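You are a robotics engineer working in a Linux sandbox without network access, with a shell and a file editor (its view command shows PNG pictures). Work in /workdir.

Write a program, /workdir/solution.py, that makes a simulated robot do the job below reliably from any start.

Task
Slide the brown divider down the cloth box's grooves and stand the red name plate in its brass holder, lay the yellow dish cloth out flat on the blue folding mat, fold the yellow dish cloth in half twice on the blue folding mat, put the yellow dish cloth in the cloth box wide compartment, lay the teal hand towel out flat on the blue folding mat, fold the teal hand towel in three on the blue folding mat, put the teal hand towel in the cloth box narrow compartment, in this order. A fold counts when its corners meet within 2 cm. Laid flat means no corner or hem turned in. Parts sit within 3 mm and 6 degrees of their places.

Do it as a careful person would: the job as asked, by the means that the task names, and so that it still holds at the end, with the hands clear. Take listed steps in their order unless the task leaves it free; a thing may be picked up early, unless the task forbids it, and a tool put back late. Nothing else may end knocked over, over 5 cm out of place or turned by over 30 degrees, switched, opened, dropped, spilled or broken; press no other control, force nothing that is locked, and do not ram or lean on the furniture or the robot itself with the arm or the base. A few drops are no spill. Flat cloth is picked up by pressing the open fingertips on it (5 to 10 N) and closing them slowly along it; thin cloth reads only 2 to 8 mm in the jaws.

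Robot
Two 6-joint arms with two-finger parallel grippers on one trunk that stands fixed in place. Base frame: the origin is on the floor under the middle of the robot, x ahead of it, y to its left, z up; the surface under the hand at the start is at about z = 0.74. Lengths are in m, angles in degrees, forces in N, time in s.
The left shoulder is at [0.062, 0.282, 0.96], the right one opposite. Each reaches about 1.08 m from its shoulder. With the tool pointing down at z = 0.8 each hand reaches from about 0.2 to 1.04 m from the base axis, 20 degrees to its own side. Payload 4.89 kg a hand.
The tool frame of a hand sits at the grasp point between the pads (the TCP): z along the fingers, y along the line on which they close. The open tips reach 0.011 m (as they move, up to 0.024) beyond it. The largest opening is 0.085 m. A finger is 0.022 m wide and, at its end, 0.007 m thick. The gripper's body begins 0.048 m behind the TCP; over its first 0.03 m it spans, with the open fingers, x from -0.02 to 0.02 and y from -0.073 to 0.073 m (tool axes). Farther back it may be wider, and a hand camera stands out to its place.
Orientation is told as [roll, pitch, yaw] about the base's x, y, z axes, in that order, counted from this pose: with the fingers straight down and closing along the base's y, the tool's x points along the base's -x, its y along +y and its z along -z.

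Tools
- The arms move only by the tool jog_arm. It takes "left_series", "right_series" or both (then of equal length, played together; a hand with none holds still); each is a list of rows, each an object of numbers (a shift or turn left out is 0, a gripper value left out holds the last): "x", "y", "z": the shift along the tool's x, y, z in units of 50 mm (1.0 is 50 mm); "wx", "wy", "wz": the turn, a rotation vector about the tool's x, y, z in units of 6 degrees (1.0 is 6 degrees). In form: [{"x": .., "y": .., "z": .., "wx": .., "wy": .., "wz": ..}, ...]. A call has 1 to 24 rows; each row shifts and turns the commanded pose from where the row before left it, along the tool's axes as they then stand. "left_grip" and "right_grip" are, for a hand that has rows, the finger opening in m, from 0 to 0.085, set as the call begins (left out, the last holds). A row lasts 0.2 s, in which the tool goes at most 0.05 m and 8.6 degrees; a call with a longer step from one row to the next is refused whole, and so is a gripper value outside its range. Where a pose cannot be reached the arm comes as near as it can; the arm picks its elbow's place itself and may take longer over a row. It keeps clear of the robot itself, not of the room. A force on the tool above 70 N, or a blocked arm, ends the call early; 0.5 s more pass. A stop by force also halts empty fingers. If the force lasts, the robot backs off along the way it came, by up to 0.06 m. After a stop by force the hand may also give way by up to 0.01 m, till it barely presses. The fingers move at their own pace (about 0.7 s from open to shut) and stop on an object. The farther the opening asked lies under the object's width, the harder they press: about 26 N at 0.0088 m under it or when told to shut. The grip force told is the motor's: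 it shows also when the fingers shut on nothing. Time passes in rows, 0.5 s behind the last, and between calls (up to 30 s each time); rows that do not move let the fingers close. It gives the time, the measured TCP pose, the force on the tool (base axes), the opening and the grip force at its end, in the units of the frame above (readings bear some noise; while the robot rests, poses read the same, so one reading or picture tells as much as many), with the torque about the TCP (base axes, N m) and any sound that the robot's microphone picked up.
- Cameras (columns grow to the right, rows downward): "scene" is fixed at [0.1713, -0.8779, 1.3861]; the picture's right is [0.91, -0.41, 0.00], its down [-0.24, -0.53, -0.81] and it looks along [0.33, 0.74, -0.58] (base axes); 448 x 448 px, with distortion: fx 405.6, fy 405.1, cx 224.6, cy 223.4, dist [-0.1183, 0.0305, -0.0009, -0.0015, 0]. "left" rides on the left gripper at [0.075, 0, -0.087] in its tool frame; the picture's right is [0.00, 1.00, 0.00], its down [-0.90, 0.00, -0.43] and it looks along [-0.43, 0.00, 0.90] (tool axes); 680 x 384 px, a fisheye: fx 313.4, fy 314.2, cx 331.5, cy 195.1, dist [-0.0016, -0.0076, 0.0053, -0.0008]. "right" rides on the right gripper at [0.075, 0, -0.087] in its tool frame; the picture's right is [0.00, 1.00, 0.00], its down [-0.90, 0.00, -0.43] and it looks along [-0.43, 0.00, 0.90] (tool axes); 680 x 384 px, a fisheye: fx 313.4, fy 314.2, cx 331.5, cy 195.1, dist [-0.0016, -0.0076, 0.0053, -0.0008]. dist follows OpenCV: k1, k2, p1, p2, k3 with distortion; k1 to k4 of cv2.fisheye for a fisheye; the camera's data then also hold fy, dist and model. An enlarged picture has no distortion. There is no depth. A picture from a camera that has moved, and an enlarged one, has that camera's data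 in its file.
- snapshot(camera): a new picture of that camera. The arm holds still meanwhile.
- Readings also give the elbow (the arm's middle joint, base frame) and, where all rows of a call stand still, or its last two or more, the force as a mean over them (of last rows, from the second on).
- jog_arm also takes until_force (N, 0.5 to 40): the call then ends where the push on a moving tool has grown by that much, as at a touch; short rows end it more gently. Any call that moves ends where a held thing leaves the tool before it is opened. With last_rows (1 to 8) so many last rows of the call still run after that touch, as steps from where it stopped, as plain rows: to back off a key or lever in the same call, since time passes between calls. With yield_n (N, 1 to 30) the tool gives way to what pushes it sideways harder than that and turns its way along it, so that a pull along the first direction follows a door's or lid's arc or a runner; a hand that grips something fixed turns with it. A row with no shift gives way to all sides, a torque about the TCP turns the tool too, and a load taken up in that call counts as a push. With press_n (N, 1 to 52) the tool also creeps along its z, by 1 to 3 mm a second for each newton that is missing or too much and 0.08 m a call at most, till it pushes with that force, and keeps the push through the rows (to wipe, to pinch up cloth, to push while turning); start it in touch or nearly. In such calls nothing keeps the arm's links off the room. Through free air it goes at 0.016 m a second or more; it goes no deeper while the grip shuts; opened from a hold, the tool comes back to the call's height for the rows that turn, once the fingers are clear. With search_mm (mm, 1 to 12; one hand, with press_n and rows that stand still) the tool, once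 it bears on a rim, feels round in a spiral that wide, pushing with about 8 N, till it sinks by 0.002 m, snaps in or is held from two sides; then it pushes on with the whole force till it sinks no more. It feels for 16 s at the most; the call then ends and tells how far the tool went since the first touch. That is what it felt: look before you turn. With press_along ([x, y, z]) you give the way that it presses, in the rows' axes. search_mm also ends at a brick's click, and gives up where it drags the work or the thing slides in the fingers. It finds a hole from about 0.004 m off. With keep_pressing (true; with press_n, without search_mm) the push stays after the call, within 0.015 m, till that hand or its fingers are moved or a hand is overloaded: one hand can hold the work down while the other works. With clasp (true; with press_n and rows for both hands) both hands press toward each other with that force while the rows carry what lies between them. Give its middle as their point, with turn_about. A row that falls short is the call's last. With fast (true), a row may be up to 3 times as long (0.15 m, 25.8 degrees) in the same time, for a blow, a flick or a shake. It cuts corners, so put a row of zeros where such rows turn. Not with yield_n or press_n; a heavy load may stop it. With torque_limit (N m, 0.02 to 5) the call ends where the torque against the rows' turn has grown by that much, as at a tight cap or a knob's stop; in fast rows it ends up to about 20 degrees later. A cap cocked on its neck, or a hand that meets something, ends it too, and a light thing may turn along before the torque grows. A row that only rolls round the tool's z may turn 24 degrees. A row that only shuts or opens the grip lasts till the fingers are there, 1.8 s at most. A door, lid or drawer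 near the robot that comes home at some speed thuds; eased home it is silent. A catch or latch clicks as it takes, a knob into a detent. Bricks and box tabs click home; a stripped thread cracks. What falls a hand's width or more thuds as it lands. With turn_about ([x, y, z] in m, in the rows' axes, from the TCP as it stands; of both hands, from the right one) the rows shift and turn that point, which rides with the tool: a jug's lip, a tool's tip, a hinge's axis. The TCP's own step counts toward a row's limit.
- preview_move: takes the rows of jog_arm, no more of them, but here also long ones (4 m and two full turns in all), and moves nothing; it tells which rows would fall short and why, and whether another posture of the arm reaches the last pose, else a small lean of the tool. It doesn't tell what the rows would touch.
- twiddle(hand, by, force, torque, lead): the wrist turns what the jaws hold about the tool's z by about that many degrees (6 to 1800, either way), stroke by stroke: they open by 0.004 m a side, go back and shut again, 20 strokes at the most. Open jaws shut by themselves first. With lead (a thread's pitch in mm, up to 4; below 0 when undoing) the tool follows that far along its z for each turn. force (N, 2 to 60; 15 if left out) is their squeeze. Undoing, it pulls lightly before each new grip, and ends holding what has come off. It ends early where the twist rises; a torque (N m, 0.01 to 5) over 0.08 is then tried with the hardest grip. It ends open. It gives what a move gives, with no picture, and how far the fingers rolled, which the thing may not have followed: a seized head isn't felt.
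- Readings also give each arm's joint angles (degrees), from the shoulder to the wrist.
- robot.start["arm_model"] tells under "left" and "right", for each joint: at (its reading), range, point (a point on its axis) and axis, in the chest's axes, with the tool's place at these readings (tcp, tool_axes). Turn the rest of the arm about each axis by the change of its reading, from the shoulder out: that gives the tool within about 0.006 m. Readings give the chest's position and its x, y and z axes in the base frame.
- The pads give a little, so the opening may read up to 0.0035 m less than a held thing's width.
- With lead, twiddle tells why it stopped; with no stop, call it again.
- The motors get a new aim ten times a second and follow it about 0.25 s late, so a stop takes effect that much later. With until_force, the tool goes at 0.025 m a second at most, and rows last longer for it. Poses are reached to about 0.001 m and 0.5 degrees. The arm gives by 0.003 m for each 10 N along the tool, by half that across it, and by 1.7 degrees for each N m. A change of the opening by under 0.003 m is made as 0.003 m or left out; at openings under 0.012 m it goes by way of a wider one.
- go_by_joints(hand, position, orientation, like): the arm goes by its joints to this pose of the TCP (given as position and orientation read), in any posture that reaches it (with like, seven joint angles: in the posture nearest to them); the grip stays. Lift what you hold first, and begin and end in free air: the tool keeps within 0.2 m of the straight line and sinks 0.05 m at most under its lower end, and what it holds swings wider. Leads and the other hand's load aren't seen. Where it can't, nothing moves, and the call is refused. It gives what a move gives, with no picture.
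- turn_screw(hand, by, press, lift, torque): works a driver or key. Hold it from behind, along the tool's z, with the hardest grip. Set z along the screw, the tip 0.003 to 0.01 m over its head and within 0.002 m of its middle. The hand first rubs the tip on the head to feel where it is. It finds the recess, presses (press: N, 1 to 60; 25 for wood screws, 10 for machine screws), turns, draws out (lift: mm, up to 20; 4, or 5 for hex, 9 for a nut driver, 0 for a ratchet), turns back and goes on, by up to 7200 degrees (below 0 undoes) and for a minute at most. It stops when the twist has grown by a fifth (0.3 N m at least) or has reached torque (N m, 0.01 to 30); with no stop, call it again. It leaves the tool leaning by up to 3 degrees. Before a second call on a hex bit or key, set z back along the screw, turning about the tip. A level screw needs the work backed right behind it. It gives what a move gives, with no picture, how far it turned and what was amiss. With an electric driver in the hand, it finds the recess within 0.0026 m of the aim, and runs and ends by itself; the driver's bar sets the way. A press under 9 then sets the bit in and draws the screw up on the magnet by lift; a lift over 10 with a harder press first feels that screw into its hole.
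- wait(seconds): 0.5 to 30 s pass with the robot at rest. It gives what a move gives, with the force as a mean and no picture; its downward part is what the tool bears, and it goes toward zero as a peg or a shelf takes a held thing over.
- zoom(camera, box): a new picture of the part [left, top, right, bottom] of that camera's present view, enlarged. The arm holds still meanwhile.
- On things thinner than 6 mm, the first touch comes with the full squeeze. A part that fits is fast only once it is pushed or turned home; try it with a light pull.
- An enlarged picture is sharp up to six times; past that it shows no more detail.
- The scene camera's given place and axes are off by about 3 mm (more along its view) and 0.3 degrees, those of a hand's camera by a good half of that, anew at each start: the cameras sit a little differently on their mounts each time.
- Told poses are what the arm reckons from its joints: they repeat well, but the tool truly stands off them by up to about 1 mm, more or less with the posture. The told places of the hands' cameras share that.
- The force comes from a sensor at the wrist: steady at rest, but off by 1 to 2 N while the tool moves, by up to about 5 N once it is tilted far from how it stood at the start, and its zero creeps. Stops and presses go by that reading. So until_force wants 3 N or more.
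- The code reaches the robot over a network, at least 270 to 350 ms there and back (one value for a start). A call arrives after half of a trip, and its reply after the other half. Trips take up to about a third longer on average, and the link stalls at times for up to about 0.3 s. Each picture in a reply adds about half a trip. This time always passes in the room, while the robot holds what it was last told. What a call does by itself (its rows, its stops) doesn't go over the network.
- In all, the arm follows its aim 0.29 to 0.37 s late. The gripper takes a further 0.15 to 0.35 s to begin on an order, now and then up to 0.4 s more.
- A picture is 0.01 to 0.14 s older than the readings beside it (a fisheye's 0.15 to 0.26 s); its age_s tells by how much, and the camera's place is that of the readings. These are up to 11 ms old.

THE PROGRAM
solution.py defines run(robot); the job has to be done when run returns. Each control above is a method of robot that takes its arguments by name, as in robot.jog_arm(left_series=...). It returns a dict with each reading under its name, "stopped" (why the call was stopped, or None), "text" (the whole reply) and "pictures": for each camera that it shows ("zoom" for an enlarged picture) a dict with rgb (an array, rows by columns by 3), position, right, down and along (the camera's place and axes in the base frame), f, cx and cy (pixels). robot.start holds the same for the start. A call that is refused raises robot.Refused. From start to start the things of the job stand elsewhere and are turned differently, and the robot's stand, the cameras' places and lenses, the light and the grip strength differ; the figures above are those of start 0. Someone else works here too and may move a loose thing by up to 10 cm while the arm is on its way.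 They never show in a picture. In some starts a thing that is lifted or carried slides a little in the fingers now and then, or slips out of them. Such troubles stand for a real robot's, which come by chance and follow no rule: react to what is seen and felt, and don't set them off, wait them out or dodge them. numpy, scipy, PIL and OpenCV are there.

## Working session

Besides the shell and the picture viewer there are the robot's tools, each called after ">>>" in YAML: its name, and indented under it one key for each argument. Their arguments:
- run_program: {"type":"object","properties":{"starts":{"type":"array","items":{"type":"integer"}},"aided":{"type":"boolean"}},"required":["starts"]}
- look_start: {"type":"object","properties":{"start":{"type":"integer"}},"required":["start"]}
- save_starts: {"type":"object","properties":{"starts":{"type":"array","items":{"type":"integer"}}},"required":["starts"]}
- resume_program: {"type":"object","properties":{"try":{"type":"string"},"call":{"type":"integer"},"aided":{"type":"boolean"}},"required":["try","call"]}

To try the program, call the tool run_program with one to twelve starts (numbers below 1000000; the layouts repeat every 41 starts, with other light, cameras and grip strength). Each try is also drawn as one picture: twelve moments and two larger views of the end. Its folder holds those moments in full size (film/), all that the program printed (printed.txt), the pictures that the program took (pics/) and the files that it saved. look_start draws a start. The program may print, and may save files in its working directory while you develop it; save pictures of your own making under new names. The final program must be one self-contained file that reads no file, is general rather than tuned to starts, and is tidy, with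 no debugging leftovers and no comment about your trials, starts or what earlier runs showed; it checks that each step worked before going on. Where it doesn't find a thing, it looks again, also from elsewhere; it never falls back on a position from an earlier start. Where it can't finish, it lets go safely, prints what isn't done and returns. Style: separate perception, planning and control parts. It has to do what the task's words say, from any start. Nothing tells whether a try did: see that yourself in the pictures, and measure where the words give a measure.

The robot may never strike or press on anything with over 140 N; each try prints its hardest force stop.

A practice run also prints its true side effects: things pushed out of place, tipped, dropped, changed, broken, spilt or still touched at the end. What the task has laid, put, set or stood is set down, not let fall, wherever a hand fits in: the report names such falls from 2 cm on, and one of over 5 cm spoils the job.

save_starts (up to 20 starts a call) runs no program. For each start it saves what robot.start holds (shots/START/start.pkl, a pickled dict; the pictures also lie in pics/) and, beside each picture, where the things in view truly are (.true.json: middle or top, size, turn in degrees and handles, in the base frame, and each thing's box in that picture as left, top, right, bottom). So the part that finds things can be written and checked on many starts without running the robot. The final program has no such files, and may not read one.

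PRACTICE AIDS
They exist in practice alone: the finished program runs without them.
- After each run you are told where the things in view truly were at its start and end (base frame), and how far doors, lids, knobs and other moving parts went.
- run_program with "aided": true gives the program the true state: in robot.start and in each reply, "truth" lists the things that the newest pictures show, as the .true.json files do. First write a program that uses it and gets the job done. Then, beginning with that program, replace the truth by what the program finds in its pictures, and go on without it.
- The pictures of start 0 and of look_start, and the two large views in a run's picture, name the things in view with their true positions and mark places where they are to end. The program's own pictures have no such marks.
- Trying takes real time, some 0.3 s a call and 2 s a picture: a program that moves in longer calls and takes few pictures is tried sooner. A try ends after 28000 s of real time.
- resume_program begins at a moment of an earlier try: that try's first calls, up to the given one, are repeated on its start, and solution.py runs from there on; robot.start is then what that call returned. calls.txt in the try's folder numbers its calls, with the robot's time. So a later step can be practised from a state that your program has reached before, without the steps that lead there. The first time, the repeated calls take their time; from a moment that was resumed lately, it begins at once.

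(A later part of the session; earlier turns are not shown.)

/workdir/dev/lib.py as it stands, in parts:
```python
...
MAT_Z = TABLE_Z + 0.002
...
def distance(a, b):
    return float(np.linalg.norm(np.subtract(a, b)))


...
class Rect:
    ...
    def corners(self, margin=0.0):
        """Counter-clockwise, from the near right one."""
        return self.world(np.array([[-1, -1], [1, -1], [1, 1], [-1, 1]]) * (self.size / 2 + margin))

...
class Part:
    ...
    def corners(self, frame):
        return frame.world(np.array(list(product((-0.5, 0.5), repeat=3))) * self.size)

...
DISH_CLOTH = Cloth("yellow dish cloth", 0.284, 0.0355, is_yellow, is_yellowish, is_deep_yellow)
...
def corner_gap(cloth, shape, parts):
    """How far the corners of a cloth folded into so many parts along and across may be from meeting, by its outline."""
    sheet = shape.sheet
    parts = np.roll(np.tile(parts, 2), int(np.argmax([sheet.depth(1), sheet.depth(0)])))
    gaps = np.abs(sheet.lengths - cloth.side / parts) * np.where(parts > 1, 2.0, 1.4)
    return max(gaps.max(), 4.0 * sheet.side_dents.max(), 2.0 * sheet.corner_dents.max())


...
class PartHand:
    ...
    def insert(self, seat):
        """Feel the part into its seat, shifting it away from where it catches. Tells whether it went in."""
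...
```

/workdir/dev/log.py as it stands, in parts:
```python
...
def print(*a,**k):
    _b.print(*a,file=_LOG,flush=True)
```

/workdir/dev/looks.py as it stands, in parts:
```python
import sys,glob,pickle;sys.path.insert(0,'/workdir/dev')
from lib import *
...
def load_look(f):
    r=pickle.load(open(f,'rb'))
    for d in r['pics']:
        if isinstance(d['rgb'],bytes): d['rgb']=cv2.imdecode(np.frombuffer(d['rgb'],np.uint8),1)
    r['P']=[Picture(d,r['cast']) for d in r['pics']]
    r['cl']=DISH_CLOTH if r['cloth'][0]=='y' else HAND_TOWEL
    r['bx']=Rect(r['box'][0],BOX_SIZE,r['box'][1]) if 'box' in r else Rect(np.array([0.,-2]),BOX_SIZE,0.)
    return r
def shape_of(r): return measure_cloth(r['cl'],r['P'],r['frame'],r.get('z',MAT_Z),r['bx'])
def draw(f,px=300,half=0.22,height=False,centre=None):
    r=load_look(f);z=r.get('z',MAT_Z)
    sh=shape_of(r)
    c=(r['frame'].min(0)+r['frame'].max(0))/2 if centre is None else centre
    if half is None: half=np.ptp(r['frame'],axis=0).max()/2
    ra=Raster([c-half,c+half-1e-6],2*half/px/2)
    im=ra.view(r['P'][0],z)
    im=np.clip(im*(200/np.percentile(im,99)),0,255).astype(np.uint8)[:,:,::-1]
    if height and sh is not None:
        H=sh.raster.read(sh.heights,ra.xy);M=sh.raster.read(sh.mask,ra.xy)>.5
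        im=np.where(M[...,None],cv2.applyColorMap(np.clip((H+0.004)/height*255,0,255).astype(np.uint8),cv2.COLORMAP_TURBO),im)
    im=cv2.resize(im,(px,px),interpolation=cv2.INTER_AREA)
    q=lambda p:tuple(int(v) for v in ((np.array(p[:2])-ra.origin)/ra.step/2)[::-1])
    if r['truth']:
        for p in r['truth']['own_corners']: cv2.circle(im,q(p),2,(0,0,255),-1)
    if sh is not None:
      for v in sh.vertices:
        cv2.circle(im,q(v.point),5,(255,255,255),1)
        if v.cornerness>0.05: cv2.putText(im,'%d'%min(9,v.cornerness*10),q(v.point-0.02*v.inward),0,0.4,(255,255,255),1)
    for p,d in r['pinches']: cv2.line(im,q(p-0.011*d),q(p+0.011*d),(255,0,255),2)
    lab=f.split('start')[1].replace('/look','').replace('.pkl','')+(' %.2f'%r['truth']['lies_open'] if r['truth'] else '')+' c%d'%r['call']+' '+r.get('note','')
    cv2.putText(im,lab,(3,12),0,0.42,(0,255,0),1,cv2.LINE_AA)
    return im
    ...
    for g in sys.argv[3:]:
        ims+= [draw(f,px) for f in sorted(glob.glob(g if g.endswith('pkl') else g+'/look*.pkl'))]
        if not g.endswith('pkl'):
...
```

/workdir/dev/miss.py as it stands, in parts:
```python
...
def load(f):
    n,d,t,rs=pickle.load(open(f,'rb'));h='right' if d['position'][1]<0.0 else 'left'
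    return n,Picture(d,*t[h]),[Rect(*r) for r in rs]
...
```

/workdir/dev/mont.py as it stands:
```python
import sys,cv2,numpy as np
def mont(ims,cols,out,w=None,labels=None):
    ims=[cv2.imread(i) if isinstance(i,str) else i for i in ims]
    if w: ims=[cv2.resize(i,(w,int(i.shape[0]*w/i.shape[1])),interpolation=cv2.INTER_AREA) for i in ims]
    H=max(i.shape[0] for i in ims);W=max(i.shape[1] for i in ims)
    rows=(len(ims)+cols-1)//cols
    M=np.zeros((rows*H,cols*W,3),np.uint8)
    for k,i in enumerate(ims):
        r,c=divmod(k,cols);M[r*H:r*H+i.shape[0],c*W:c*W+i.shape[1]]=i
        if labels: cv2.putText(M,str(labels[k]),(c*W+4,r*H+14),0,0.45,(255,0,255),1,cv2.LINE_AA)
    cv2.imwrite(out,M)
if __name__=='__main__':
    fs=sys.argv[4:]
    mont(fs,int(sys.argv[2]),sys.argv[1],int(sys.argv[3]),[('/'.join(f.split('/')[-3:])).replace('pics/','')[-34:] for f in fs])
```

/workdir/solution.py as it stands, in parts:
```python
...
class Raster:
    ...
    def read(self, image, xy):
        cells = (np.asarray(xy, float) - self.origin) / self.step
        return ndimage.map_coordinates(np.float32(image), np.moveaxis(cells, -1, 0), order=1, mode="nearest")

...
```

View /tmp/m.png

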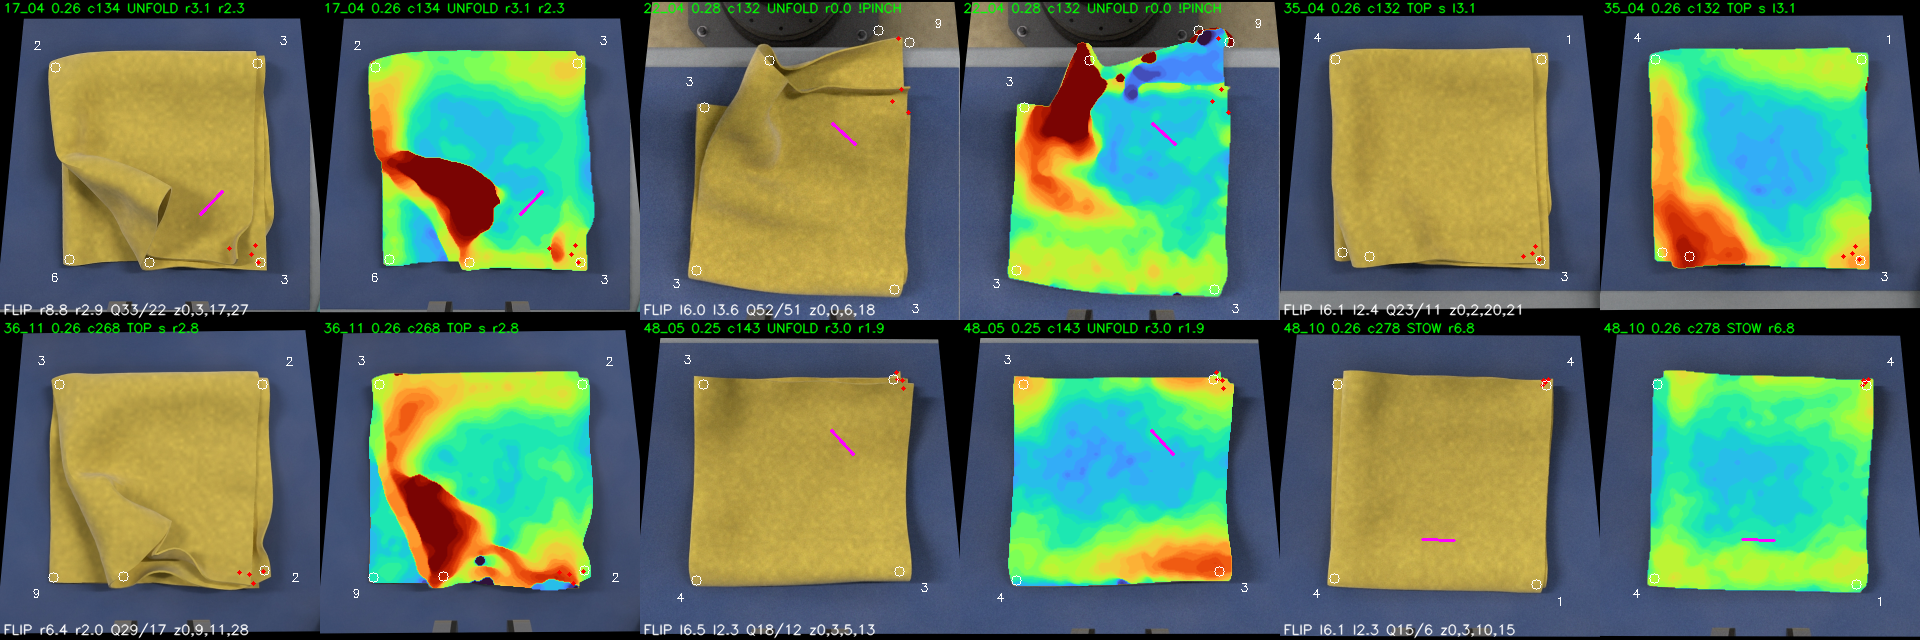

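```bash
cd /workdir; cat > dev/f2s.py <<'E'
import sys,glob,pickle,re;sys.path.insert(0,'/workdir/dev')
from looks import *
from multiprocessing import Pool
def one(a):
    f,g=a
    r=load_look(f);q=load_look(g)
    h=shape_of(r);sh=shape_of(q)
    if not q['truth'] or sh is None or h is None or not r['pinches']: return None
    c=np.array(q['truth']['own_corners'])
    p,d=r['pinches'][-1]
    hs=sh.heights[sh.mask]
    return '%s %s %-28s Hgap%3.0f  Q%3.0f/%3.0f gap%3.0f hmax%3.0f len %s'%(f[5:].replace('/look_','_').replace('.pkl',''),'far ' if d[0]<-.7 else 'near' if d[0]>.7 else 'side',r['note'].replace('LOOSE ','')[:28],1000*corner_gap(DISH_CLOTH,h,(1,2)),1000*max(distance(a,b) for a in c for b in c),1000*max(distance(a[:2],b[:2]) for a in c for b in c),1000*corner_gap(DISH_CLOTH,sh,(2,2)),1000*np.percentile(hs,99),np.round(1000*sh.sheet.lengths))
J=[]
for d in sys.argv[1:]:
    fs=sorted(glob.glob(d+'/look*.pkl'))
    for k,f in enumerate(fs[:-1]):
        r=pickle.load(open(f,'rb'))
        if r['cloth'][0]=='y' and 'FLIP' in r.get('note','') and '/' not in r['note'] and 'NOPATH' not in r['note']: J.append((f,fs[k+1]))
with Pool(2) as P:
    for o in P.imap(one,J):
        if o: print(o)
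E
time python3 dev/f2s.py runs/07[0-7]*
```

```text
072_start22_03 side FLIP l4.8 l2.4               Hgap  8  Q 17/  8 gap 10 hmax 20 len [141. 143. 143. 141.]
072_start58_03 side FLIP l6.0 l2.3               Hgap  9  Q 12/ 10 gap  9 hmax 18 len [139. 141. 143. 142.]
073_start17_03 near FLIP r7.3 r2.3               Hgap 25  Q 27/ 24 gap 15 hmax 27 len [146. 139. 134. 143.]
073_start3_04 near FLIP r4.5 r2.5               Hgap 21  Q 39/ 38 gap 23 hmax 29 len [146. 153. 134. 143.]
073_start41_06 near FLIP l6.5 l2.3               Hgap  7  Q 21/  9 gap 15 hmax 18 len [143. 145. 143. 141.]
073_start48_05 near FLIP l5.3 l3.4               Hgap 26  Q 43/ 34 gap 27 hmax 30 len [131. 134. 144. 146.]
073_start7_08 near FLIP l4.0 l2.4               Hgap 14  Q 19/ 13 gap 15 hmax 24 len [146. 144. 137. 135.]
073_start9_05 near FLIP l7.7 l2.4               Hgap 26  Q 17/ 15 gap 14 hmax 30 len [138. 145. 141. 139.]
074_start17_03 side FLIP l3.6 l2.3               Hgap 11  Q 22/ 22 gap 15 hmax 22 len [139. 143. 146. 138.]
074_start3_05 side FLIP l3.6 l2.5               Hgap  8  Q 26/ 19 gap 21 hmax 27 len [140. 141. 139. 139.]
074_start48_04 side FLIP l5.3 l2.3               Hgap 29  Q 21/ 18 gap 22 hmax 24 len [137. 143. 141. 153.]
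074_start63_03 side FLIP l4.8 l2.4               Hgap  6  Q 17/  6 gap  8 hmax 16 len [142. 143. 140. 144.]
075_start30_15 side FLIP l2.7 l3.2               Hgap 18  Q 32/ 24 gap 29 hmax 33 len [129. 138. 141. 145.]
075_start31_18 side FLIP l6.1 l2.5               Hgap 12  Q 23/ 12 gap 16 hmax 18 len [140. 140. 141. 146.]
075_start33_07 side FLIP l3.9 l2.7               Hgap 13  Q 38/ 28 gap 26 hmax 22 len [138. 143. 129. 139.]
075_start35_17 side FLIP l11.2 l2.0              Hgap 10  Q195/195 gap132 hmax 30 len [131. 152. 208. 142.]
075_start36_07 side FLIP l4.0 l2.4               Hgap  9  Q 28/ 10 gap 24 hmax 26 len [141. 141. 130. 140.]
075_start37_04 side FLIP l4.8 l2.4               Hgap  9  Q 20/ 16 gap 17 hmax 21 len [139. 142. 140. 144.]
075_start37_16 side FLIP l6.0 l3.2               Hgap  8  Q 10/ 10 gap 12 hmax 21 len [141. 142. 136. 144.]
075_start38_13 side FLIP l6.9 l2.8               Hgap  9  Q 16/  8 gap 11 hmax 19 len [141. 143. 143. 145.]
075_start39_15 side FLIP l6.8 l2.4               Hgap 35  Q 12/ 10 gap  9 hmax 15 len [141. 143. 141. 143.]
075_start40_07 side FLIP l6.7 l2.2               Hgap 11  Q  7/  7 gap 10 hmax 22 len [140. 140. 140. 140.]
076_start19_07 side FLIP l6.0 l2.4               Hgap  9  Q 21/ 21 gap 16 hmax 28 len [134. 143. 144. 144.]
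076_start3_03 side FLIP l6.4 l2.5               Hgap  8  Q 31/  9 gap 27 hmax 27 len [141. 142. 135. 141.]
076_start33_06 side FLIP l3.1 l4.3               Hgap 12  Q 21/ 21 gap 12 hmax 22 len [136. 144. 142. 136.]
076_start35_04 side FLIP l3.1 l1.7               Hgap 14  Q 46/ 46 gap 34 hmax 27 len [130. 141. 159. 145.]
076_start36_06 side FLIP l3.6 l1.6               Hgap  8  Q 45/ 45 gap 13 hmax 29 len [137. 144. 148. 139.]
076_start37_04 side FLIP l4.8 l2.8               Hgap  9  Q 15/  9 gap 19 hmax 19 len [139. 140. 142. 147.]
076_start39_04 side FLIP l6.0 l2.4               Hgap  7  Q 17/  7 gap 11 hmax 18 len [143. 144. 139. 141.]
076_start6_04 side FLIP l3.2 l2.3               Hgap 15  Q 51/ 51 gap 40 hmax 35 len [122. 137. 162. 142.]
076_start6_11 side FLIP l3.2 l1.6               Hgap 10  Q188/188 gap139 hmax 29 len [125. 162. 212. 140.]
077_start17_03 side FLIP r8.8 r2.9               Hgap 30  Q 33/ 22 gap 36 hmax 47 len [141. 138. 142. 141.]
077_start22_03 side FLIP l6.0 l3.6               Hgap  8  Q 52/ 51 gap 93 hmax 44 len [144. 144. 158. 133.]
077_start35_03 side FLIP l6.1 l2.4               Hgap 28  Q 23/ 11 gap 11 hmax 28 len [138. 139. 143. 142.]
077_start36_10 side FLIP r6.4 r2.0               Hgap 23  Q 29/ 17 gap 20 hmax 32 len [134. 146. 139. 145.]
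077_start37_05 side FLIP l4.8 l2.4               Hgap  5  Q  9/  7 gap  9 hmax 21 len [141. 142. 138. 143.]
077_start39_04 side FLIP l6.5 l2.4               Hgap  7  Q 13/  7 gap 12 hmax 17 len [139. 142. 142. 148.]
077_start48_04 side FLIP l6.5 l2.3               Hgap 14  Q 18/ 12 gap 29 hmax 24 len [140. 143. 128. 142.]
077_start48_09 side FLIP l6.1 l2.3               Hgap  9  Q 15/  6 gap 10 hmax 16 len [141. 141. 139. 147.]
077_start58_03 side FLIP l6.8 l2.3               Hgap  4  Q 14/  6 gap  9 hmax 18 len [140. 141. 138. 141.]
077_start63_03 side FLIP l6.4 l2.4               Hgap  9  Q 14/  7 gap 10 hmax 17 len [140. 143. 143. 144.]
real	0m16.652s
user	0m29.716s
sys	0m1.644s
```

```bash
cd /workdir; cat > dev/hm.py <<'E'
import sys,glob,pickle;sys.path.insert(0,'/workdir/dev')
from looks import *
ims=[]
for a in sys.argv[1:]:
    run,s,k=a.split('_');f=f'runs/{run}_start{s}/look_{k}.pkl'
    r=load_look(f);sh=shape_of(r);c=np.array(r['truth']['own_corners'])
    k=np.argmax(sh.sheet.corner_dents);cc=sh.sheet.corners[k]
    print(a,np.round(1000*sh.sheet.lengths),'cd',np.round(1000*sh.sheet.corner_dents),'sd',np.round(1000*sh.sheet.side_dents),np.round(1000*(c-[*sh.centre,MAT_Z])).astype(int).tolist())
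    i1=draw(f,400,0.16);i2=draw(f,400,0.16,0.03)
    ims+=[np.hstack([i1[:,80:320],i2[:,80:320]])]
mont(ims,4,'/tmp/m.png')
E
python3 dev/hm.py 073_17_03 073_3_04 073_48_05 073_9_05 074_48_04 075_30_15 075_39_15 077_17_03 077_35_03 077_36_10 077_22_03 077_48_04
```

```text
073_17_03 [144. 285. 130. 283.] cd [3. 5. 2. 6.] sd [1. 2. 1. 5.] [[58, -144, 5], [71, -140, 1], [64, 148, 2], [72, 134, 1]]
073_3_04 [138. 284. 139. 281.] cd [2. 3. 9. 9.] sd [2. 2. 2. 5.] [[60, -144, 3], [74, -141, 1], [62, 146, 1], [67, 126, 1]]
073_48_05 [129. 276. 131. 293.] cd [3. 1. 4. 2.] sd [1. 4. 3. 1.] [[29, -127, 27], [56, -137, 1], [70, 136, 1], [56, 119, 1]]
073_9_05 [139. 290. 136. 285.] cd [4. 8. 9. 2.] sd [1. 7. 1. 1.] [[77, 132, 10], [64, 143, 1], [60, -139, 1], [64, -143, 3]]
074_48_04 [289. 128. 287. 146.] cd [ 4.  1. 10.  5.] sd [1. 4. 7. 1.] [[143, 64, 1], [-144, 62, 1], [-143, 67, 11], [133, 68, 12]]
075_30_15 [288. 139. 288. 142.] cd [ 2.  0.  9. -0.] sd [1. 1. 3. 1.] [[142, 63, 1], [-144, 62, 4], [-148, 68, 6], [128, 67, 1]]
075_39_15 [290. 142. 286. 125.] cd [2. 3. 1. 6.] sd [1. 1. 1. 1.] [[135, 71, 14], [-144, 64, 20], [-145, 65, 1], [135, 71, 4]]
077_17_03 [287. 127. 285. 144.] cd [2. 1. 8. 3.] sd [1. 4. 2. 1.] [[-141, 67, 8], [133, 69, 3], [143, 65, 6], [-143, 60, 1]]
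077_35_03 [287. 142. 284. 142.] cd [ 2.  2. 14.  1.] sd [1. 1. 1. 0.] [[144, 59, 7], [135, 64, 12], [-143, 71, 5], [-141, 64, 1]]
077_36_10 [285. 134. 282. 130.] cd [1. 2. 1. 6.] sd [1. 1. 4. 1.] [[-139, 65, 1], [133, 62, 1], [138, 66, 16], [-132, 75, 16]]
077_22_03 [288. 144. 289. 145.] cd [2. 2. 1. 2.] sd [1. 1. 1. 1.] [[-144, 72, 2], [142, 71, 7], [140, 70, 1], [-147, 66, 1]]
077_48_04 [280. 143. 278. 141.] cd [7. 2. 1. 1.] sd [4. 0. 2. 0.] [[133, 73, 6], [134, 73, 1], [-148, 65, 8], [-141, 68, 16]]
```

View /tmp/m.png

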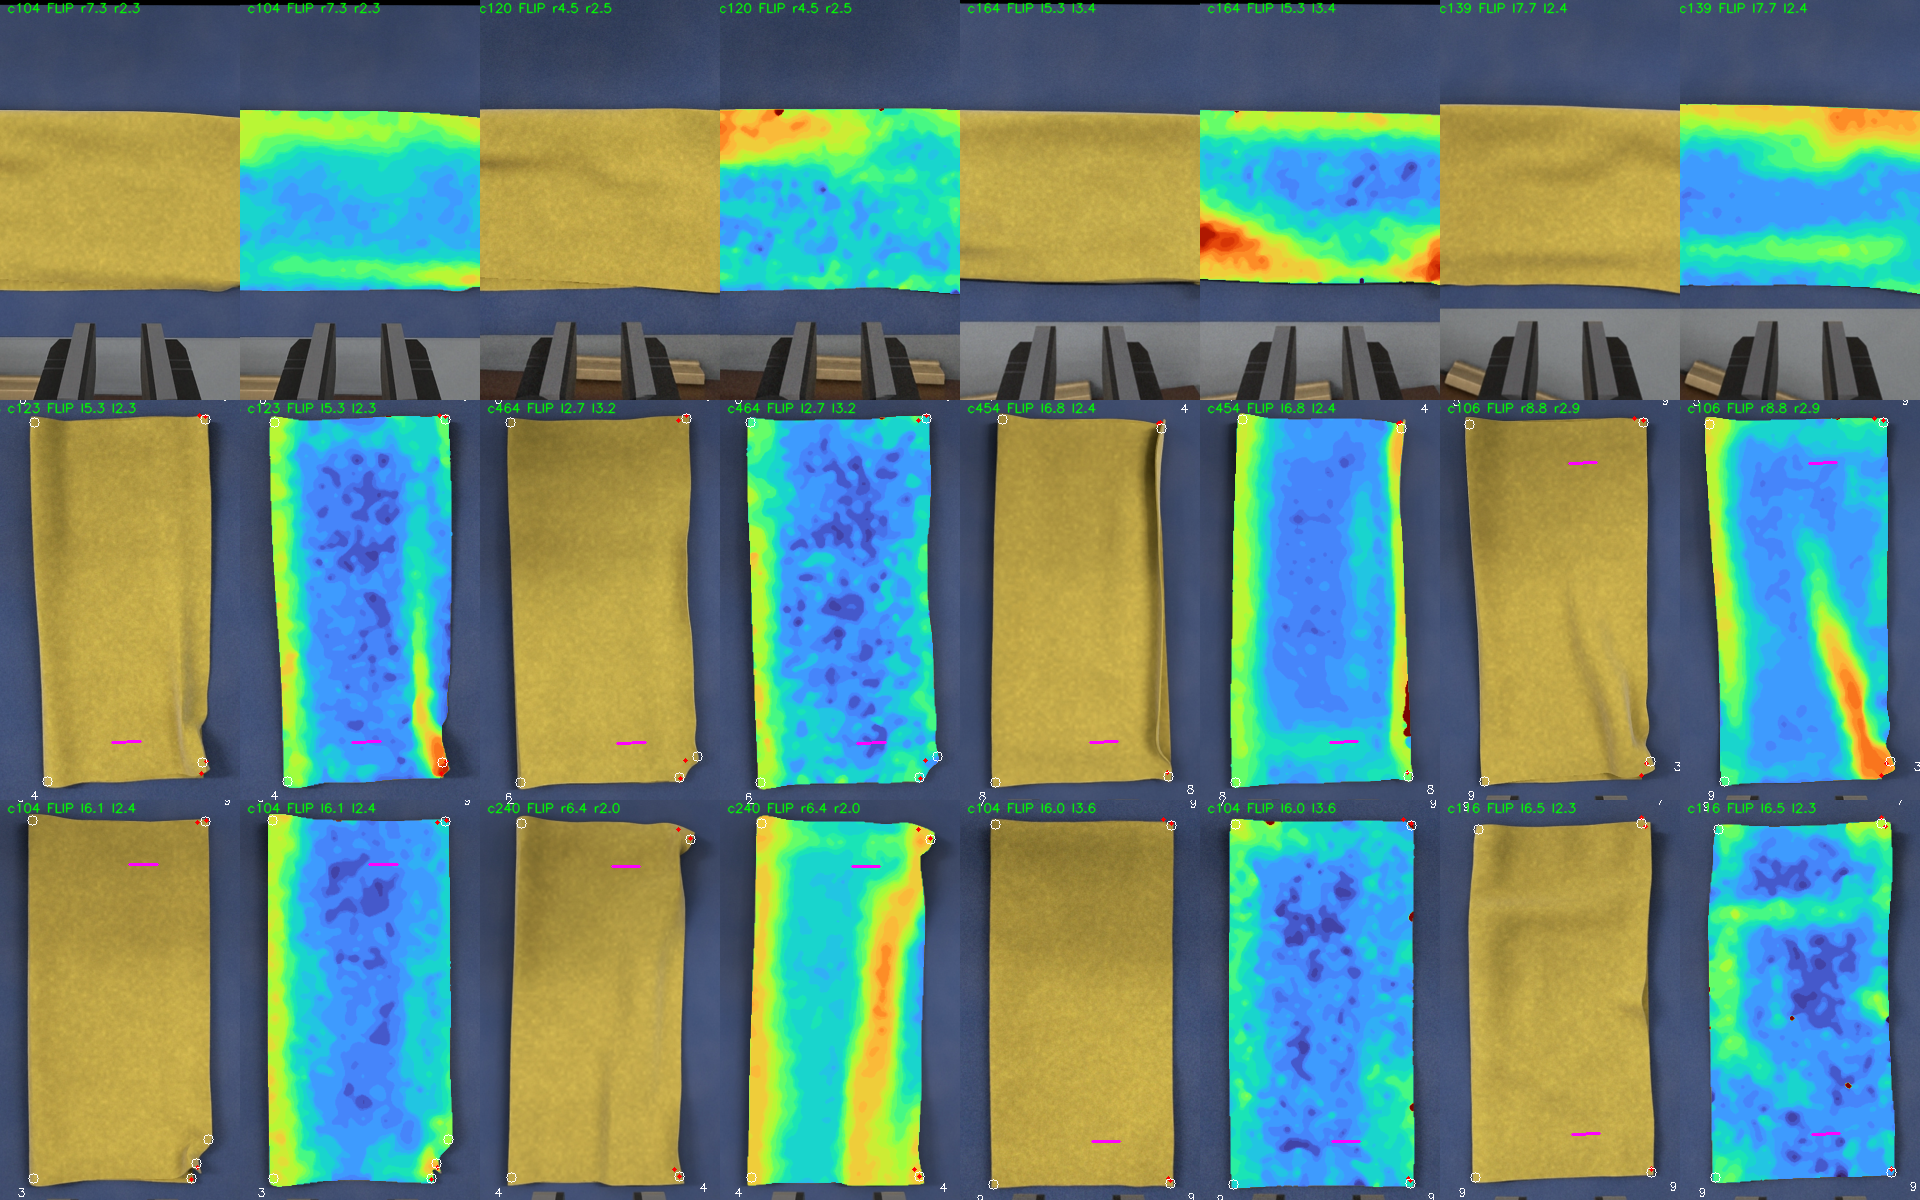

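```bash
cd /workdir; cat dev/cl.py; python3 dev/cl.py runs/077_start35/log.txt 79 104; echo; python3 dev/cl.py runs/077_start17/log.txt 80 106; echo; python3 dev/cl.py runs/077_start22/log.txt 79 130
```

```text
import sys,re
# corner log: python3 dev/cl.py log first last
a,b=int(sys.argv[2]),int(sys.argv[3]);n=0;last=''
for l in open(sys.argv[1]):
    m=re.match(r'\s+#(\d+) jog (\d+) rows real \S+ clock (\S+) (\{.*?\}) (.*)',l)
    if m:
        n=int(m[1]);s='#%d'%n+('P' if 'press' in m[4] else '')
        for h in re.findall(r"\('[lr]'.*?\], [-0-9.e]+, [-0-9.e]+, [-0-9.e]+\)",m[5]):
            h=eval(h)
            if h[1][2]<0.9: s+=' %s %.0f %.0f %.1f F%.0f o%.1f'%(h[0],h[1][0]*1000,h[1][1]*1000,h[1][2]*1000-742,h[4][2],h[5]*1000)
    elif a<=n<=b:
        if l.startswith('   C'):
            if l!=last and ' o' in s: print(s,'|',l[5:].strip())
            last=l
        elif not l.startswith('LOOK'): print(l.rstrip()[:150])
#80 l 412 -164 5.4 F1 o43.5 r 640 -164 5.8 F0 o43.5 | 667,104,9 669,-179,4 382,-176,1 383,107,1
#81P l 412 -164 -0.9 F4 o43.9 r 640 -163 -1.1 F5 o43.9 | 667,104,9 668,-179,5 383,-176,1 383,107,1
#82P l 412 -160 -0.5 F6 o36.4 r 640 -160 -0.4 F6 o36.7 | 667,104,9 668,-179,6 383,-176,1 383,107,1
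#83P l 413 -156 0.5 F9 o26.9 r 638 -157 0.4 F8 o27.2 | 667,104,9 666,-174,4 388,-176,7 383,107,1
#84P l 413 -153 0.9 F5 o20.1 r 639 -152 0.7 F7 o19.7 | 667,104,9 666,-165,1 392,-174,4 383,107,2
#85P l 413 -148 1.0 F4 o9.5 r 639 -149 1.1 F6 o11.9 | 668,103,8 665,-149,1 392,-165,6 383,106,1
#86 l 413 -148 1.1 F6 o2.7 r 639 -148 1.2 F6 o4.8 | 669,103,8 666,-147,1 391,-162,1 383,106,1
NOTE l2.7/r4.8
#87 l 413 -68 66.7 F0 o2.7 r 639 -71 64.6 F0 o3.1 | 671,100,7 661,-80,56 390,-81,67 386,105,1
#88 l 412 70 6.5 F0 o2.7 r 637 68 5.8 F1 o3.1 | 672,100,3 658,55,8 389,58,7 386,105,1
#89 l 412 70 6.5 F0 o29.6 r 637 69 6.0 F0 o30.3 | 671,100,6 649,54,16 388,69,25 386,105,2
#90 l 412 85 5.4 F0 o45.6 r 637 84 4.8 F0 o46.2 | 672,100,5 651,68,22 387,87,19 386,105,2
#91 l 412 85 5.4 F0 o29.6 r 637 84 5.0 F0 o29.2 | 670,100,8 651,76,20 387,87,19 386,105,2
#92 l 412 85 5.4 F0 o12.9 r 637 84 5.0 F0 o13.3 | 670,100,9 652,88,16 387,87,19 386,105,2
#93 l 412 85 5.4 F1 o1.7 r 637 83 6.1 F3 o6.5 | 670,101,9 655,86,14 386,91,17 386,105,2
NOTE l1.7/r6.5
#94 l 413 94 15.6 F0 o1.7 r 637 92 15.2 F0 o2.7 | 671,100,7 656,97,23 384,102,25 386,105,2
#95 l 413 94 15.7 F0 o15.0 r 637 92 15.0 F0 o16.0 | 670,100,9 652,98,22 386,104,23 386,105,2
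#96 l 412 113 28.2 F-0 o15.0 r 637 110 27.0 F0 o16.0 | 671,100,7 662,105,12 384,112,5 386,105,1
RISE [11, 11, 12, 2] peak [14, 14, 16, 5] gap [28, 291, 95]
NOTE FLIP

#81 l 554 -259 9.2 F0 o43.7 r 781 -257 6.0 F1 o43.7 | 521,-273,3 807,-268,9 807,14,7 521,10,2
#83P l 554 -260 -1.1 F4 o43.9 r 780 -257 -1.6 F5 o43.9 | 521,-273,4 807,-268,9 807,14,7 521,10,2
#84P l 554 -255 -0.3 F5 o35.9 r 780 -254 -0.8 F5 o35.9 | 521,-273,4 807,-267,10 807,14,7 521,10,2
#85P l 554 -250 0.7 F4 o26.5 r 780 -248 0.4 F8 o24.7 | 522,-267,4 806,-261,10 807,14,7 521,10,2
#86P l 554 -247 1.0 F6 o18.5 r 780 -245 0.7 F6 o18.7 | 524,-263,3 804,-253,7 807,14,7 521,10,2
#87P l 554 -241 0.9 F6 o10.9 r 780 -241 1.0 F5 o9.6 | 525,-256,4 792,-246,18 807,14,7 521,10,2
#88 l 554 -241 1.2 F8 o3.6 r 779 -240 1.1 F5 o3.1 | 521,-246,2 792,-242,19 807,14,7 521,10,2
NOTE l3.6/r3.1
#89 l 554 -162 65.3 F1 o2.9 r 780 -162 65.2 F-0 o2.9 | 521,-167,66 792,-163,83 807,14,7 521,10,2
#90 l 555 -23 5.7 F0 o2.9 r 783 -21 7.9 F3 o2.9 | 523,-28,6 796,-21,25 807,14,7 521,9,2
#91 l 555 -23 5.6 F-1 o29.9 r 782 -22 5.9 F0 o29.9 | 533,-30,24 800,-19,26 807,15,6 521,9,2
#92 l 555 -9 4.8 F0 o46.0 r 782 -7 5.2 F0 o46.0 | 528,-8,21 802,-9,17 807,15,6 521,10,1
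#93 l 555 -8 4.6 F0 o29.9 r 782 -6 5.1 F0 o29.1 | 527,-7,20 799,-1,19 807,15,5 521,10,1
#94 l 555 -8 4.6 F0 o12.7 r 782 -6 5.1 F0 o13.3 | 527,-7,20 792,-2,15 807,15,5 521,10,1
#95 l 554 -8 5.3 F2 o1.6 r 782 -6 5.2 F0 o3.1 | 527,-4,20 792,-6,15 807,15,2 521,10,1
NOTE l1.6/r3.1
#96 l 556 1 16.2 F1 o1.6 r 782 2 16.7 F-1 o3.1 | 527,8,29 793,6,25 807,15,5 521,10,2
#97 l 556 1 15.8 F1 o14.8 r 783 1 16.3 F-1 o16.4 | 524,11,20 792,10,20 807,15,5 521,10,1
#98 l 555 18 28.0 F0 o14.8 r 783 20 28.9 F-1 o16.4 | 523,17,8 792,28,31 807,15,5 521,10,1
RISE [11, 4, 15, 4] peak [15, 8, 19, 8] gap [30, 291, 98]
NOTE FLIP

#80 l 403 -160 5.4 F1 o43.6 r 628 -159 6.4 F0 o43.6 | 373,-175,10 658,-174,1 657,114,1 371,110,4
#81P l 404 -159 -1.4 F4 o43.6 r 628 -159 -1.5 F3 o43.6 | 374,-175,11 658,-174,1 657,114,1 371,110,4
#82P l 404 -156 -0.3 F5 o36.0 r 628 -155 -0.9 F4 o36.0 | 374,-174,11 657,-174,1 657,114,1 371,110,4
#83P l 403 -152 0.5 F7 o26.0 r 629 -151 0.1 F7 o26.4 | 376,-172,8 657,-166,3 657,114,1 371,110,4
#84P l 403 -147 0.4 F6 o20.8 r 628 -147 0.6 F5 o16.4 | 377,-167,5 656,-160,3 657,114,1 371,110,4
#85P l 403 -144 0.9 F5 o10.8 r 628 -143 0.5 F4 o11.6 | 378,-162,2 654,-156,1 657,114,1 371,110,4
#86 l 403 -144 0.9 F8 o2.4 r 628 -143 0.7 F5 o2.8 | 379,-157,1 653,-153,1 657,114,1 371,110,4
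NOTE l2.4/r2.8
#87 l 404 -64 66.5 F0 o2.4 r 629 -63 68.0 F-0 o2.8 | 376,-74,66 653,-74,69 657,114,1 371,110,4
#88 l 405 76 6.0 F0 o2.4 r 629 79 6.2 F0 o2.8 | 378,65,6 654,70,8 657,114,1 371,110,2
#89 l 405 76 6.2 F0 o30.4 r 629 79 6.1 F0 o29.6 | 377,79,27 654,82,25 657,114,1 371,110,1
#90 l 405 91 5.4 F1 o46.4 r 629 94 5.2 F-0 o45.6 | 376,92,21 657,96,18 657,114,1 370,110,1
#93 l 405 91 5.4 F0 o1.6 r 629 94 5.2 F0 o1.6 | 376,97,19 657,95,19 657,114,1 370,110,1
NOTE l1.6/r1.6
#94 l 405 101 16.1 F-0 o1.6 r 630 102 16.2 F0 o1.6 | 374,109,27 659,107,28 657,114,1 371,110,2
#95 l 405 100 16.3 F0 o14.8 r 630 102 16.0 F0 o14.8 | 374,112,18 658,110,18 657,114,1 370,110,1
#96 l 405 119 27.2 F0 o14.8 r 630 120 28.1 F0 o14.8 | 373,116,2 659,115,7 657,114,1 370,110,1
RISE [9, 4, 4, 2] peak [13, 7, 7, 3] gap [8, 295, 100]
NOTE FLIP
#108P l 646 65 0.2 F1 o46.8 | 373,116,2 659,115,8 657,114,1 370,110,1
#109P l 646 65 -1.5 F4 o46.8 | 373,116,2 659,114,9 657,114,1 370,110,1
#110P l 642 64 -0.3 F5 o38.8 | 373,116,2 659,114,10 657,114,1 370,110,1
#111P l 637 63 0.4 F7 o30.0 | 373,116,3 656,114,6 657,111,1 370,110,1
#112P l 633 64 1.0 F7 o20.0 | 373,116,3 654,111,11 651,111,2 370,110,1
#113P l 629 64 1.4 F6 o10.8 | 373,116,3 647,109,12 642,110,3 370,110,1
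#114 l 628 64 1.6 F6 o6.0 | 379,121,2 641,112,7 637,111,1 370,110,1
NOTE l6.0
#115 l 546 64 69.4 F0 o5.6 | 379,121,2 559,112,72 552,112,65 370,110,1
#116 l 407 64 8.5 F2 o5.6 | 378,121,2 420,112,12 412,112,7 370,110,1
#117 l 407 64 8.4 F0 o29.6 | 378,121,2 414,117,20 412,114,14 370,110,1
#118 l 393 64 7.8 F0 o45.6 | 378,121,2 413,117,23 412,113,15 370,110,1
#119 l 393 64 6.8 F0 o29.6 | 378,121,1 407,116,25 407,113,17 370,110,1
#120 l 393 64 6.8 F1 o12.8 | 378,121,2 404,113,28 402,112,16 370,110,1
#121 l 393 64 7.3 F1 o3.6 | 378,121,2 406,110,26 400,112,15 370,110,1
NOTE l3.6
#122 l 382 65 18.9 F-1 o3.2 | 378,121,2 390,108,44 388,113,29 370,110,1
#123 l 382 64 19.1 F-0 o16.4 | 378,121,1 370,117,45 379,117,26 370,110,1
#124 l 364 65 30.7 F-1 o16.4 | 378,121,1 364,119,38 371,118,21 370,110,1
```

```bash
cd /workdir; python3 - <<'E'
import glob,re,os,time
for d in sorted(glob.glob('runs/07[5-7]*')):
    t=open(d+'/log.txt').read()
    r=[(float(a),float(b)) for a,b in re.findall(r'real (\S+) clock (\S+)',t)]
    print(d,round(sum(a for a,b in r)),r[-1][1],round(sum(a for a,b in r)/r[-1][1],2),len(glob.glob(d+'/pics/*.png')),time.strftime('%H:%M',time.gmtime(os.path.getmtime(d+'/solution.py'))),time.strftime('%H:%M',time.gmtime(os.path.getmtime(d+'/film.png'))))
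E
cat dev/full.py dev/one.py dev/rec.py | head -150
```

```text
runs/075_start17 3007 1281.1 2.35 136 14:31 00:00
runs/075_start19 2800 1239.9 2.26 144 14:31 00:00
runs/075_start23 3183 1217.0 2.62 149 14:31 00:00
runs/075_start30 2883 1153.7 2.5 126 14:32 00:00
runs/075_start31 2937 1273.1 2.31 140 14:31 00:00
runs/075_start33 3142 1349.0 2.33 159 14:32 00:00
runs/075_start35 2746 1172.8 2.34 129 14:32 00:00
runs/075_start36 2743 1092.6 2.51 137 14:31 00:00
runs/075_start37 2803 1154.6 2.43 130 14:32 00:00
runs/075_start38 2857 1133.0 2.52 146 14:31 00:00
runs/075_start39 2664 1206.4 2.21 138 14:32 00:00
runs/075_start40 2357 992.3 2.38 124 14:32 00:00
runs/076_start17 1634 597.9 2.73 56 16:17 00:00
runs/076_start19 1484 572.5 2.59 61 16:18 00:00
runs/076_start23 1912 678.9 2.82 84 16:17 00:00
runs/076_start3 1685 629.3 2.68 58 16:17 00:00
runs/076_start30 1680 584.2 2.87 59 16:17 00:00
runs/076_start33 1466 557.4 2.63 58 16:18 00:00
runs/076_start35 1687 611.9 2.76 63 16:17 00:00
runs/076_start36 1611 620.0 2.6 71 16:18 00:00
runs/076_start37 1590 593.6 2.68 59 16:18 00:00
runs/076_start38 1477 577.9 2.56 62 16:18 00:00
runs/076_start39 965 372.0 2.59 48 16:17 00:00
runs/076_start6 1856 753.0 2.47 74 16:18 00:00
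runs/077_start17 1427 470.1 3.03 47 17:13 00:00
runs/077_start22 1094 407.8 2.68 48 17:13 00:00
runs/077_start23 1453 577.1 2.52 87 17:13 00:00
runs/077_start3 1016 455.4 2.23 52 17:12 00:00
runs/077_start35 1104 412.3 2.68 49 17:12 00:00
runs/077_start36 1523 562.9 2.71 67 17:12 00:00
runs/077_start37 1172 416.7 2.81 53 17:12 00:00
runs/077_start39 893 342.1 2.61 47 17:13 00:00
runs/077_start48 1823 615.5 2.96 70 17:12 00:00
runs/077_start58 870 313.2 2.78 44 17:12 00:00
runs/077_start6 1479 523.5 2.83 56 17:13 00:00
runs/077_start63 842 315.5 2.67 44 17:13 00:00

# whole job; gives up on a cloth at a clock limit
LIMITS={'y':720,'t':1150}
class Timeout(StepFailed): pass
_lk=ClothJob.look
def _lk2(self,*a):
    _lk(self,*a)
    if self.shape.area<0.7*self.cloth.side**2 and self.shape.sheet.side_dents.max()<0.012: side(self.rig,at_height(self.shape.centre,0.75),0.15)
    if self.rig.readings['clock']>LIMITS[self.cloth.name[0]]-150 and self.tolerance<0.05: self.tolerance=0.05;print('NOTE LOOSE')
ClothJob.look=_lk2
_ll=ClothJob.lift_and_lay
def _ll2(self,*a,**k):
    if self.rig.readings['clock']>LIMITS['t']: raise Timeout('time')
    return _ll(self,*a,**k)
ClothJob.lift_and_lay=_ll2
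ClothJob.finish=_fin2
run=guarded(run)
# one cloth per start; stops at a clock limit
class Timeout(Exception): pass
_lk=ClothJob.look
def _lk2(self,*a):
    _lk(self,*a)
    if self.shape.area<0.7*self.cloth.side**2 and self.shape.sheet.side_dents.max()<0.012: side(self.rig,at_height(self.shape.centre,0.75),0.15)
ClothJob.look=_lk2
_ll=ClothJob.lift_and_lay
def _ll2(self,*a,**k):
    if self.rig.readings['clock']>LIMIT: raise Timeout()
    return _ll(self,*a,**k)
ClothJob.lift_and_lay=_ll2
_uf=ClothJob.unfold
def _uf2(self):
    if self.rig.readings['clock']>LIMIT-100: raise Timeout()
    _uf(self)
ClothJob.unfold=_uf2
MODE=['']
@guarded
def run(robot):
    rig=Rig(robot);bench=Bench(rig);bench.survey()
    d=robot.start['pictures']['scene'];k=d['position'][0]*1e4+1e3*d['f']
    mode=MODE[0]=KEYS[min(KEYS,key=lambda q:abs(q-k))];print('Done: fold mode',mode)
    if mode[0]=='D': PartJob(bench,DIVIDER).fit()
    bench.find_box()
    J=DishClothJob(bench,HAND_TOWEL) if mode[0]=='Y' else HandTowelJob(bench,DISH_CLOTH)
    WATCH[0]=J.cloth.name
    try: J.finish();_b.print('DONE')
    except (StepFailed,Timeout) as e: _b.print('FAILED',e)
# records every cloth look (with truth when aided) and the pinches that follow it
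REC={'n':0,'last':None}
def _dump():
    r=REC['last'];pickle.dump(r,open('look_%02d.pkl'%r['n'],'wb'))
_mc=measure_cloth
def measure_cloth(cloth,pictures,region,z,box):
    sh=_mc(cloth,pictures,region,z,box)
    rig=REC['rig']
    pics=[{**p.data,'position':p.position,'right':p.axes[0],'down':p.axes[1],'along':p.axes[2],'rgb':cv2.imencode('.jpg',np.asarray(p.data['rgb']),[1,98,cv2.IMWRITE_JPEG_SAMPLING_FACTOR,cv2.IMWRITE_JPEG_SAMPLING_FACTOR_444])[1].tobytes()} for p in pictures]
    cast=-np.log(pictures[0].rgb[0,0]/(np.asarray(pictures[0].data['rgb'])[0,0]+2.0))[[0,2]]
    REC['last']=dict(n=REC['n'],pics=pics,cast=cast,frame=region,cloth=cloth.name,truth=truth(rig,cloth.name),call=NCALL[0],z=z,pinches=[],note='',box=(box.centre,box.yaw))
    REC['n']+=1;_dump()
    if sh is not None:
        s=sh.sheet
        print('RISE',[round(1000*sh.rise(c)) for c in s.corners],'peak',[round(1000*sh.peak(c)) for c in s.corners],'gap',[round(1000*corner_gap(cloth,sh,p)) for p in ((1,2),(2,2),(1,3))]);print('LOOK',REC['n']-1,cloth.name[0],'call',NCALL[0],'area %.3f'%(sh.area/cloth.side**2),'len',(s.lengths*1000).round(),'cd',(s.corner_dents*1000).round(),'sd',(s.side_dents*1000).round(),tc(rig,cloth.name))
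    return sh
def note(t):
    REC['last']['note']+=t+' ';print('NOTE',t);_dump()
_h=ClothHands.pinch
def _h2(self,path,*a,**k):
    for p in path[3].values(): REC['last']['pinches'].append((p.tip[:2],direction(p.yaw)))
    _dump();r=_h(self,path,*a,**k)
    if not r: note('!PINCH')
    return r
ClothHands.pinch=_h2
_hh=ClothJob.handle
def _hh2(self,*a,**k):
    r=_hh(self,*a,**k)
    if r is None and 'NOPATH' not in REC['last']['note']: note('!NOPATH')
    return r
ClothJob.handle=_hh2
_cc=ClothHands.carry
def _cc2(self,*a,**k):
    r=_cc(self,*a,**k)
    if not r: note('!LOST')
    return r
ClothHands.carry=_cc2
_p=ClothHands.shut
def _p2(self,hands):
    _p(self,hands);note('/'.join('%s%.1f'%(h[0],1000*self.rig.opening(h)) for h in sorted(hands)))
ClothHands.shut=_p2
def _noted(f,t):
    def g(*a,**k):
        note(t);return f(*a,**k)
    return g
DishClothJob.flip=_noted(DishClothJob.flip,'FLIP');pleating=_noted(pleating,'F3');smoothing_track=_noted(smoothing_track,'s')
ClothHands.stroke=_noted(ClothHands.stroke,'FIX');ClothHands.drag=_noted(ClothHands.drag,'CLEAR');topping_track=_noted(topping_track,'TOP')
ClothJob.stow=_noted(ClothJob.stow,'STOW');ClothJob.unfold=_noted(ClothJob.unfold,'UNFOLD')
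_ri=Rig.__init__
def _ri2(self,robot):
    _ri(self,robot);REC['rig']=self
Rig.__init__=_ri2
```

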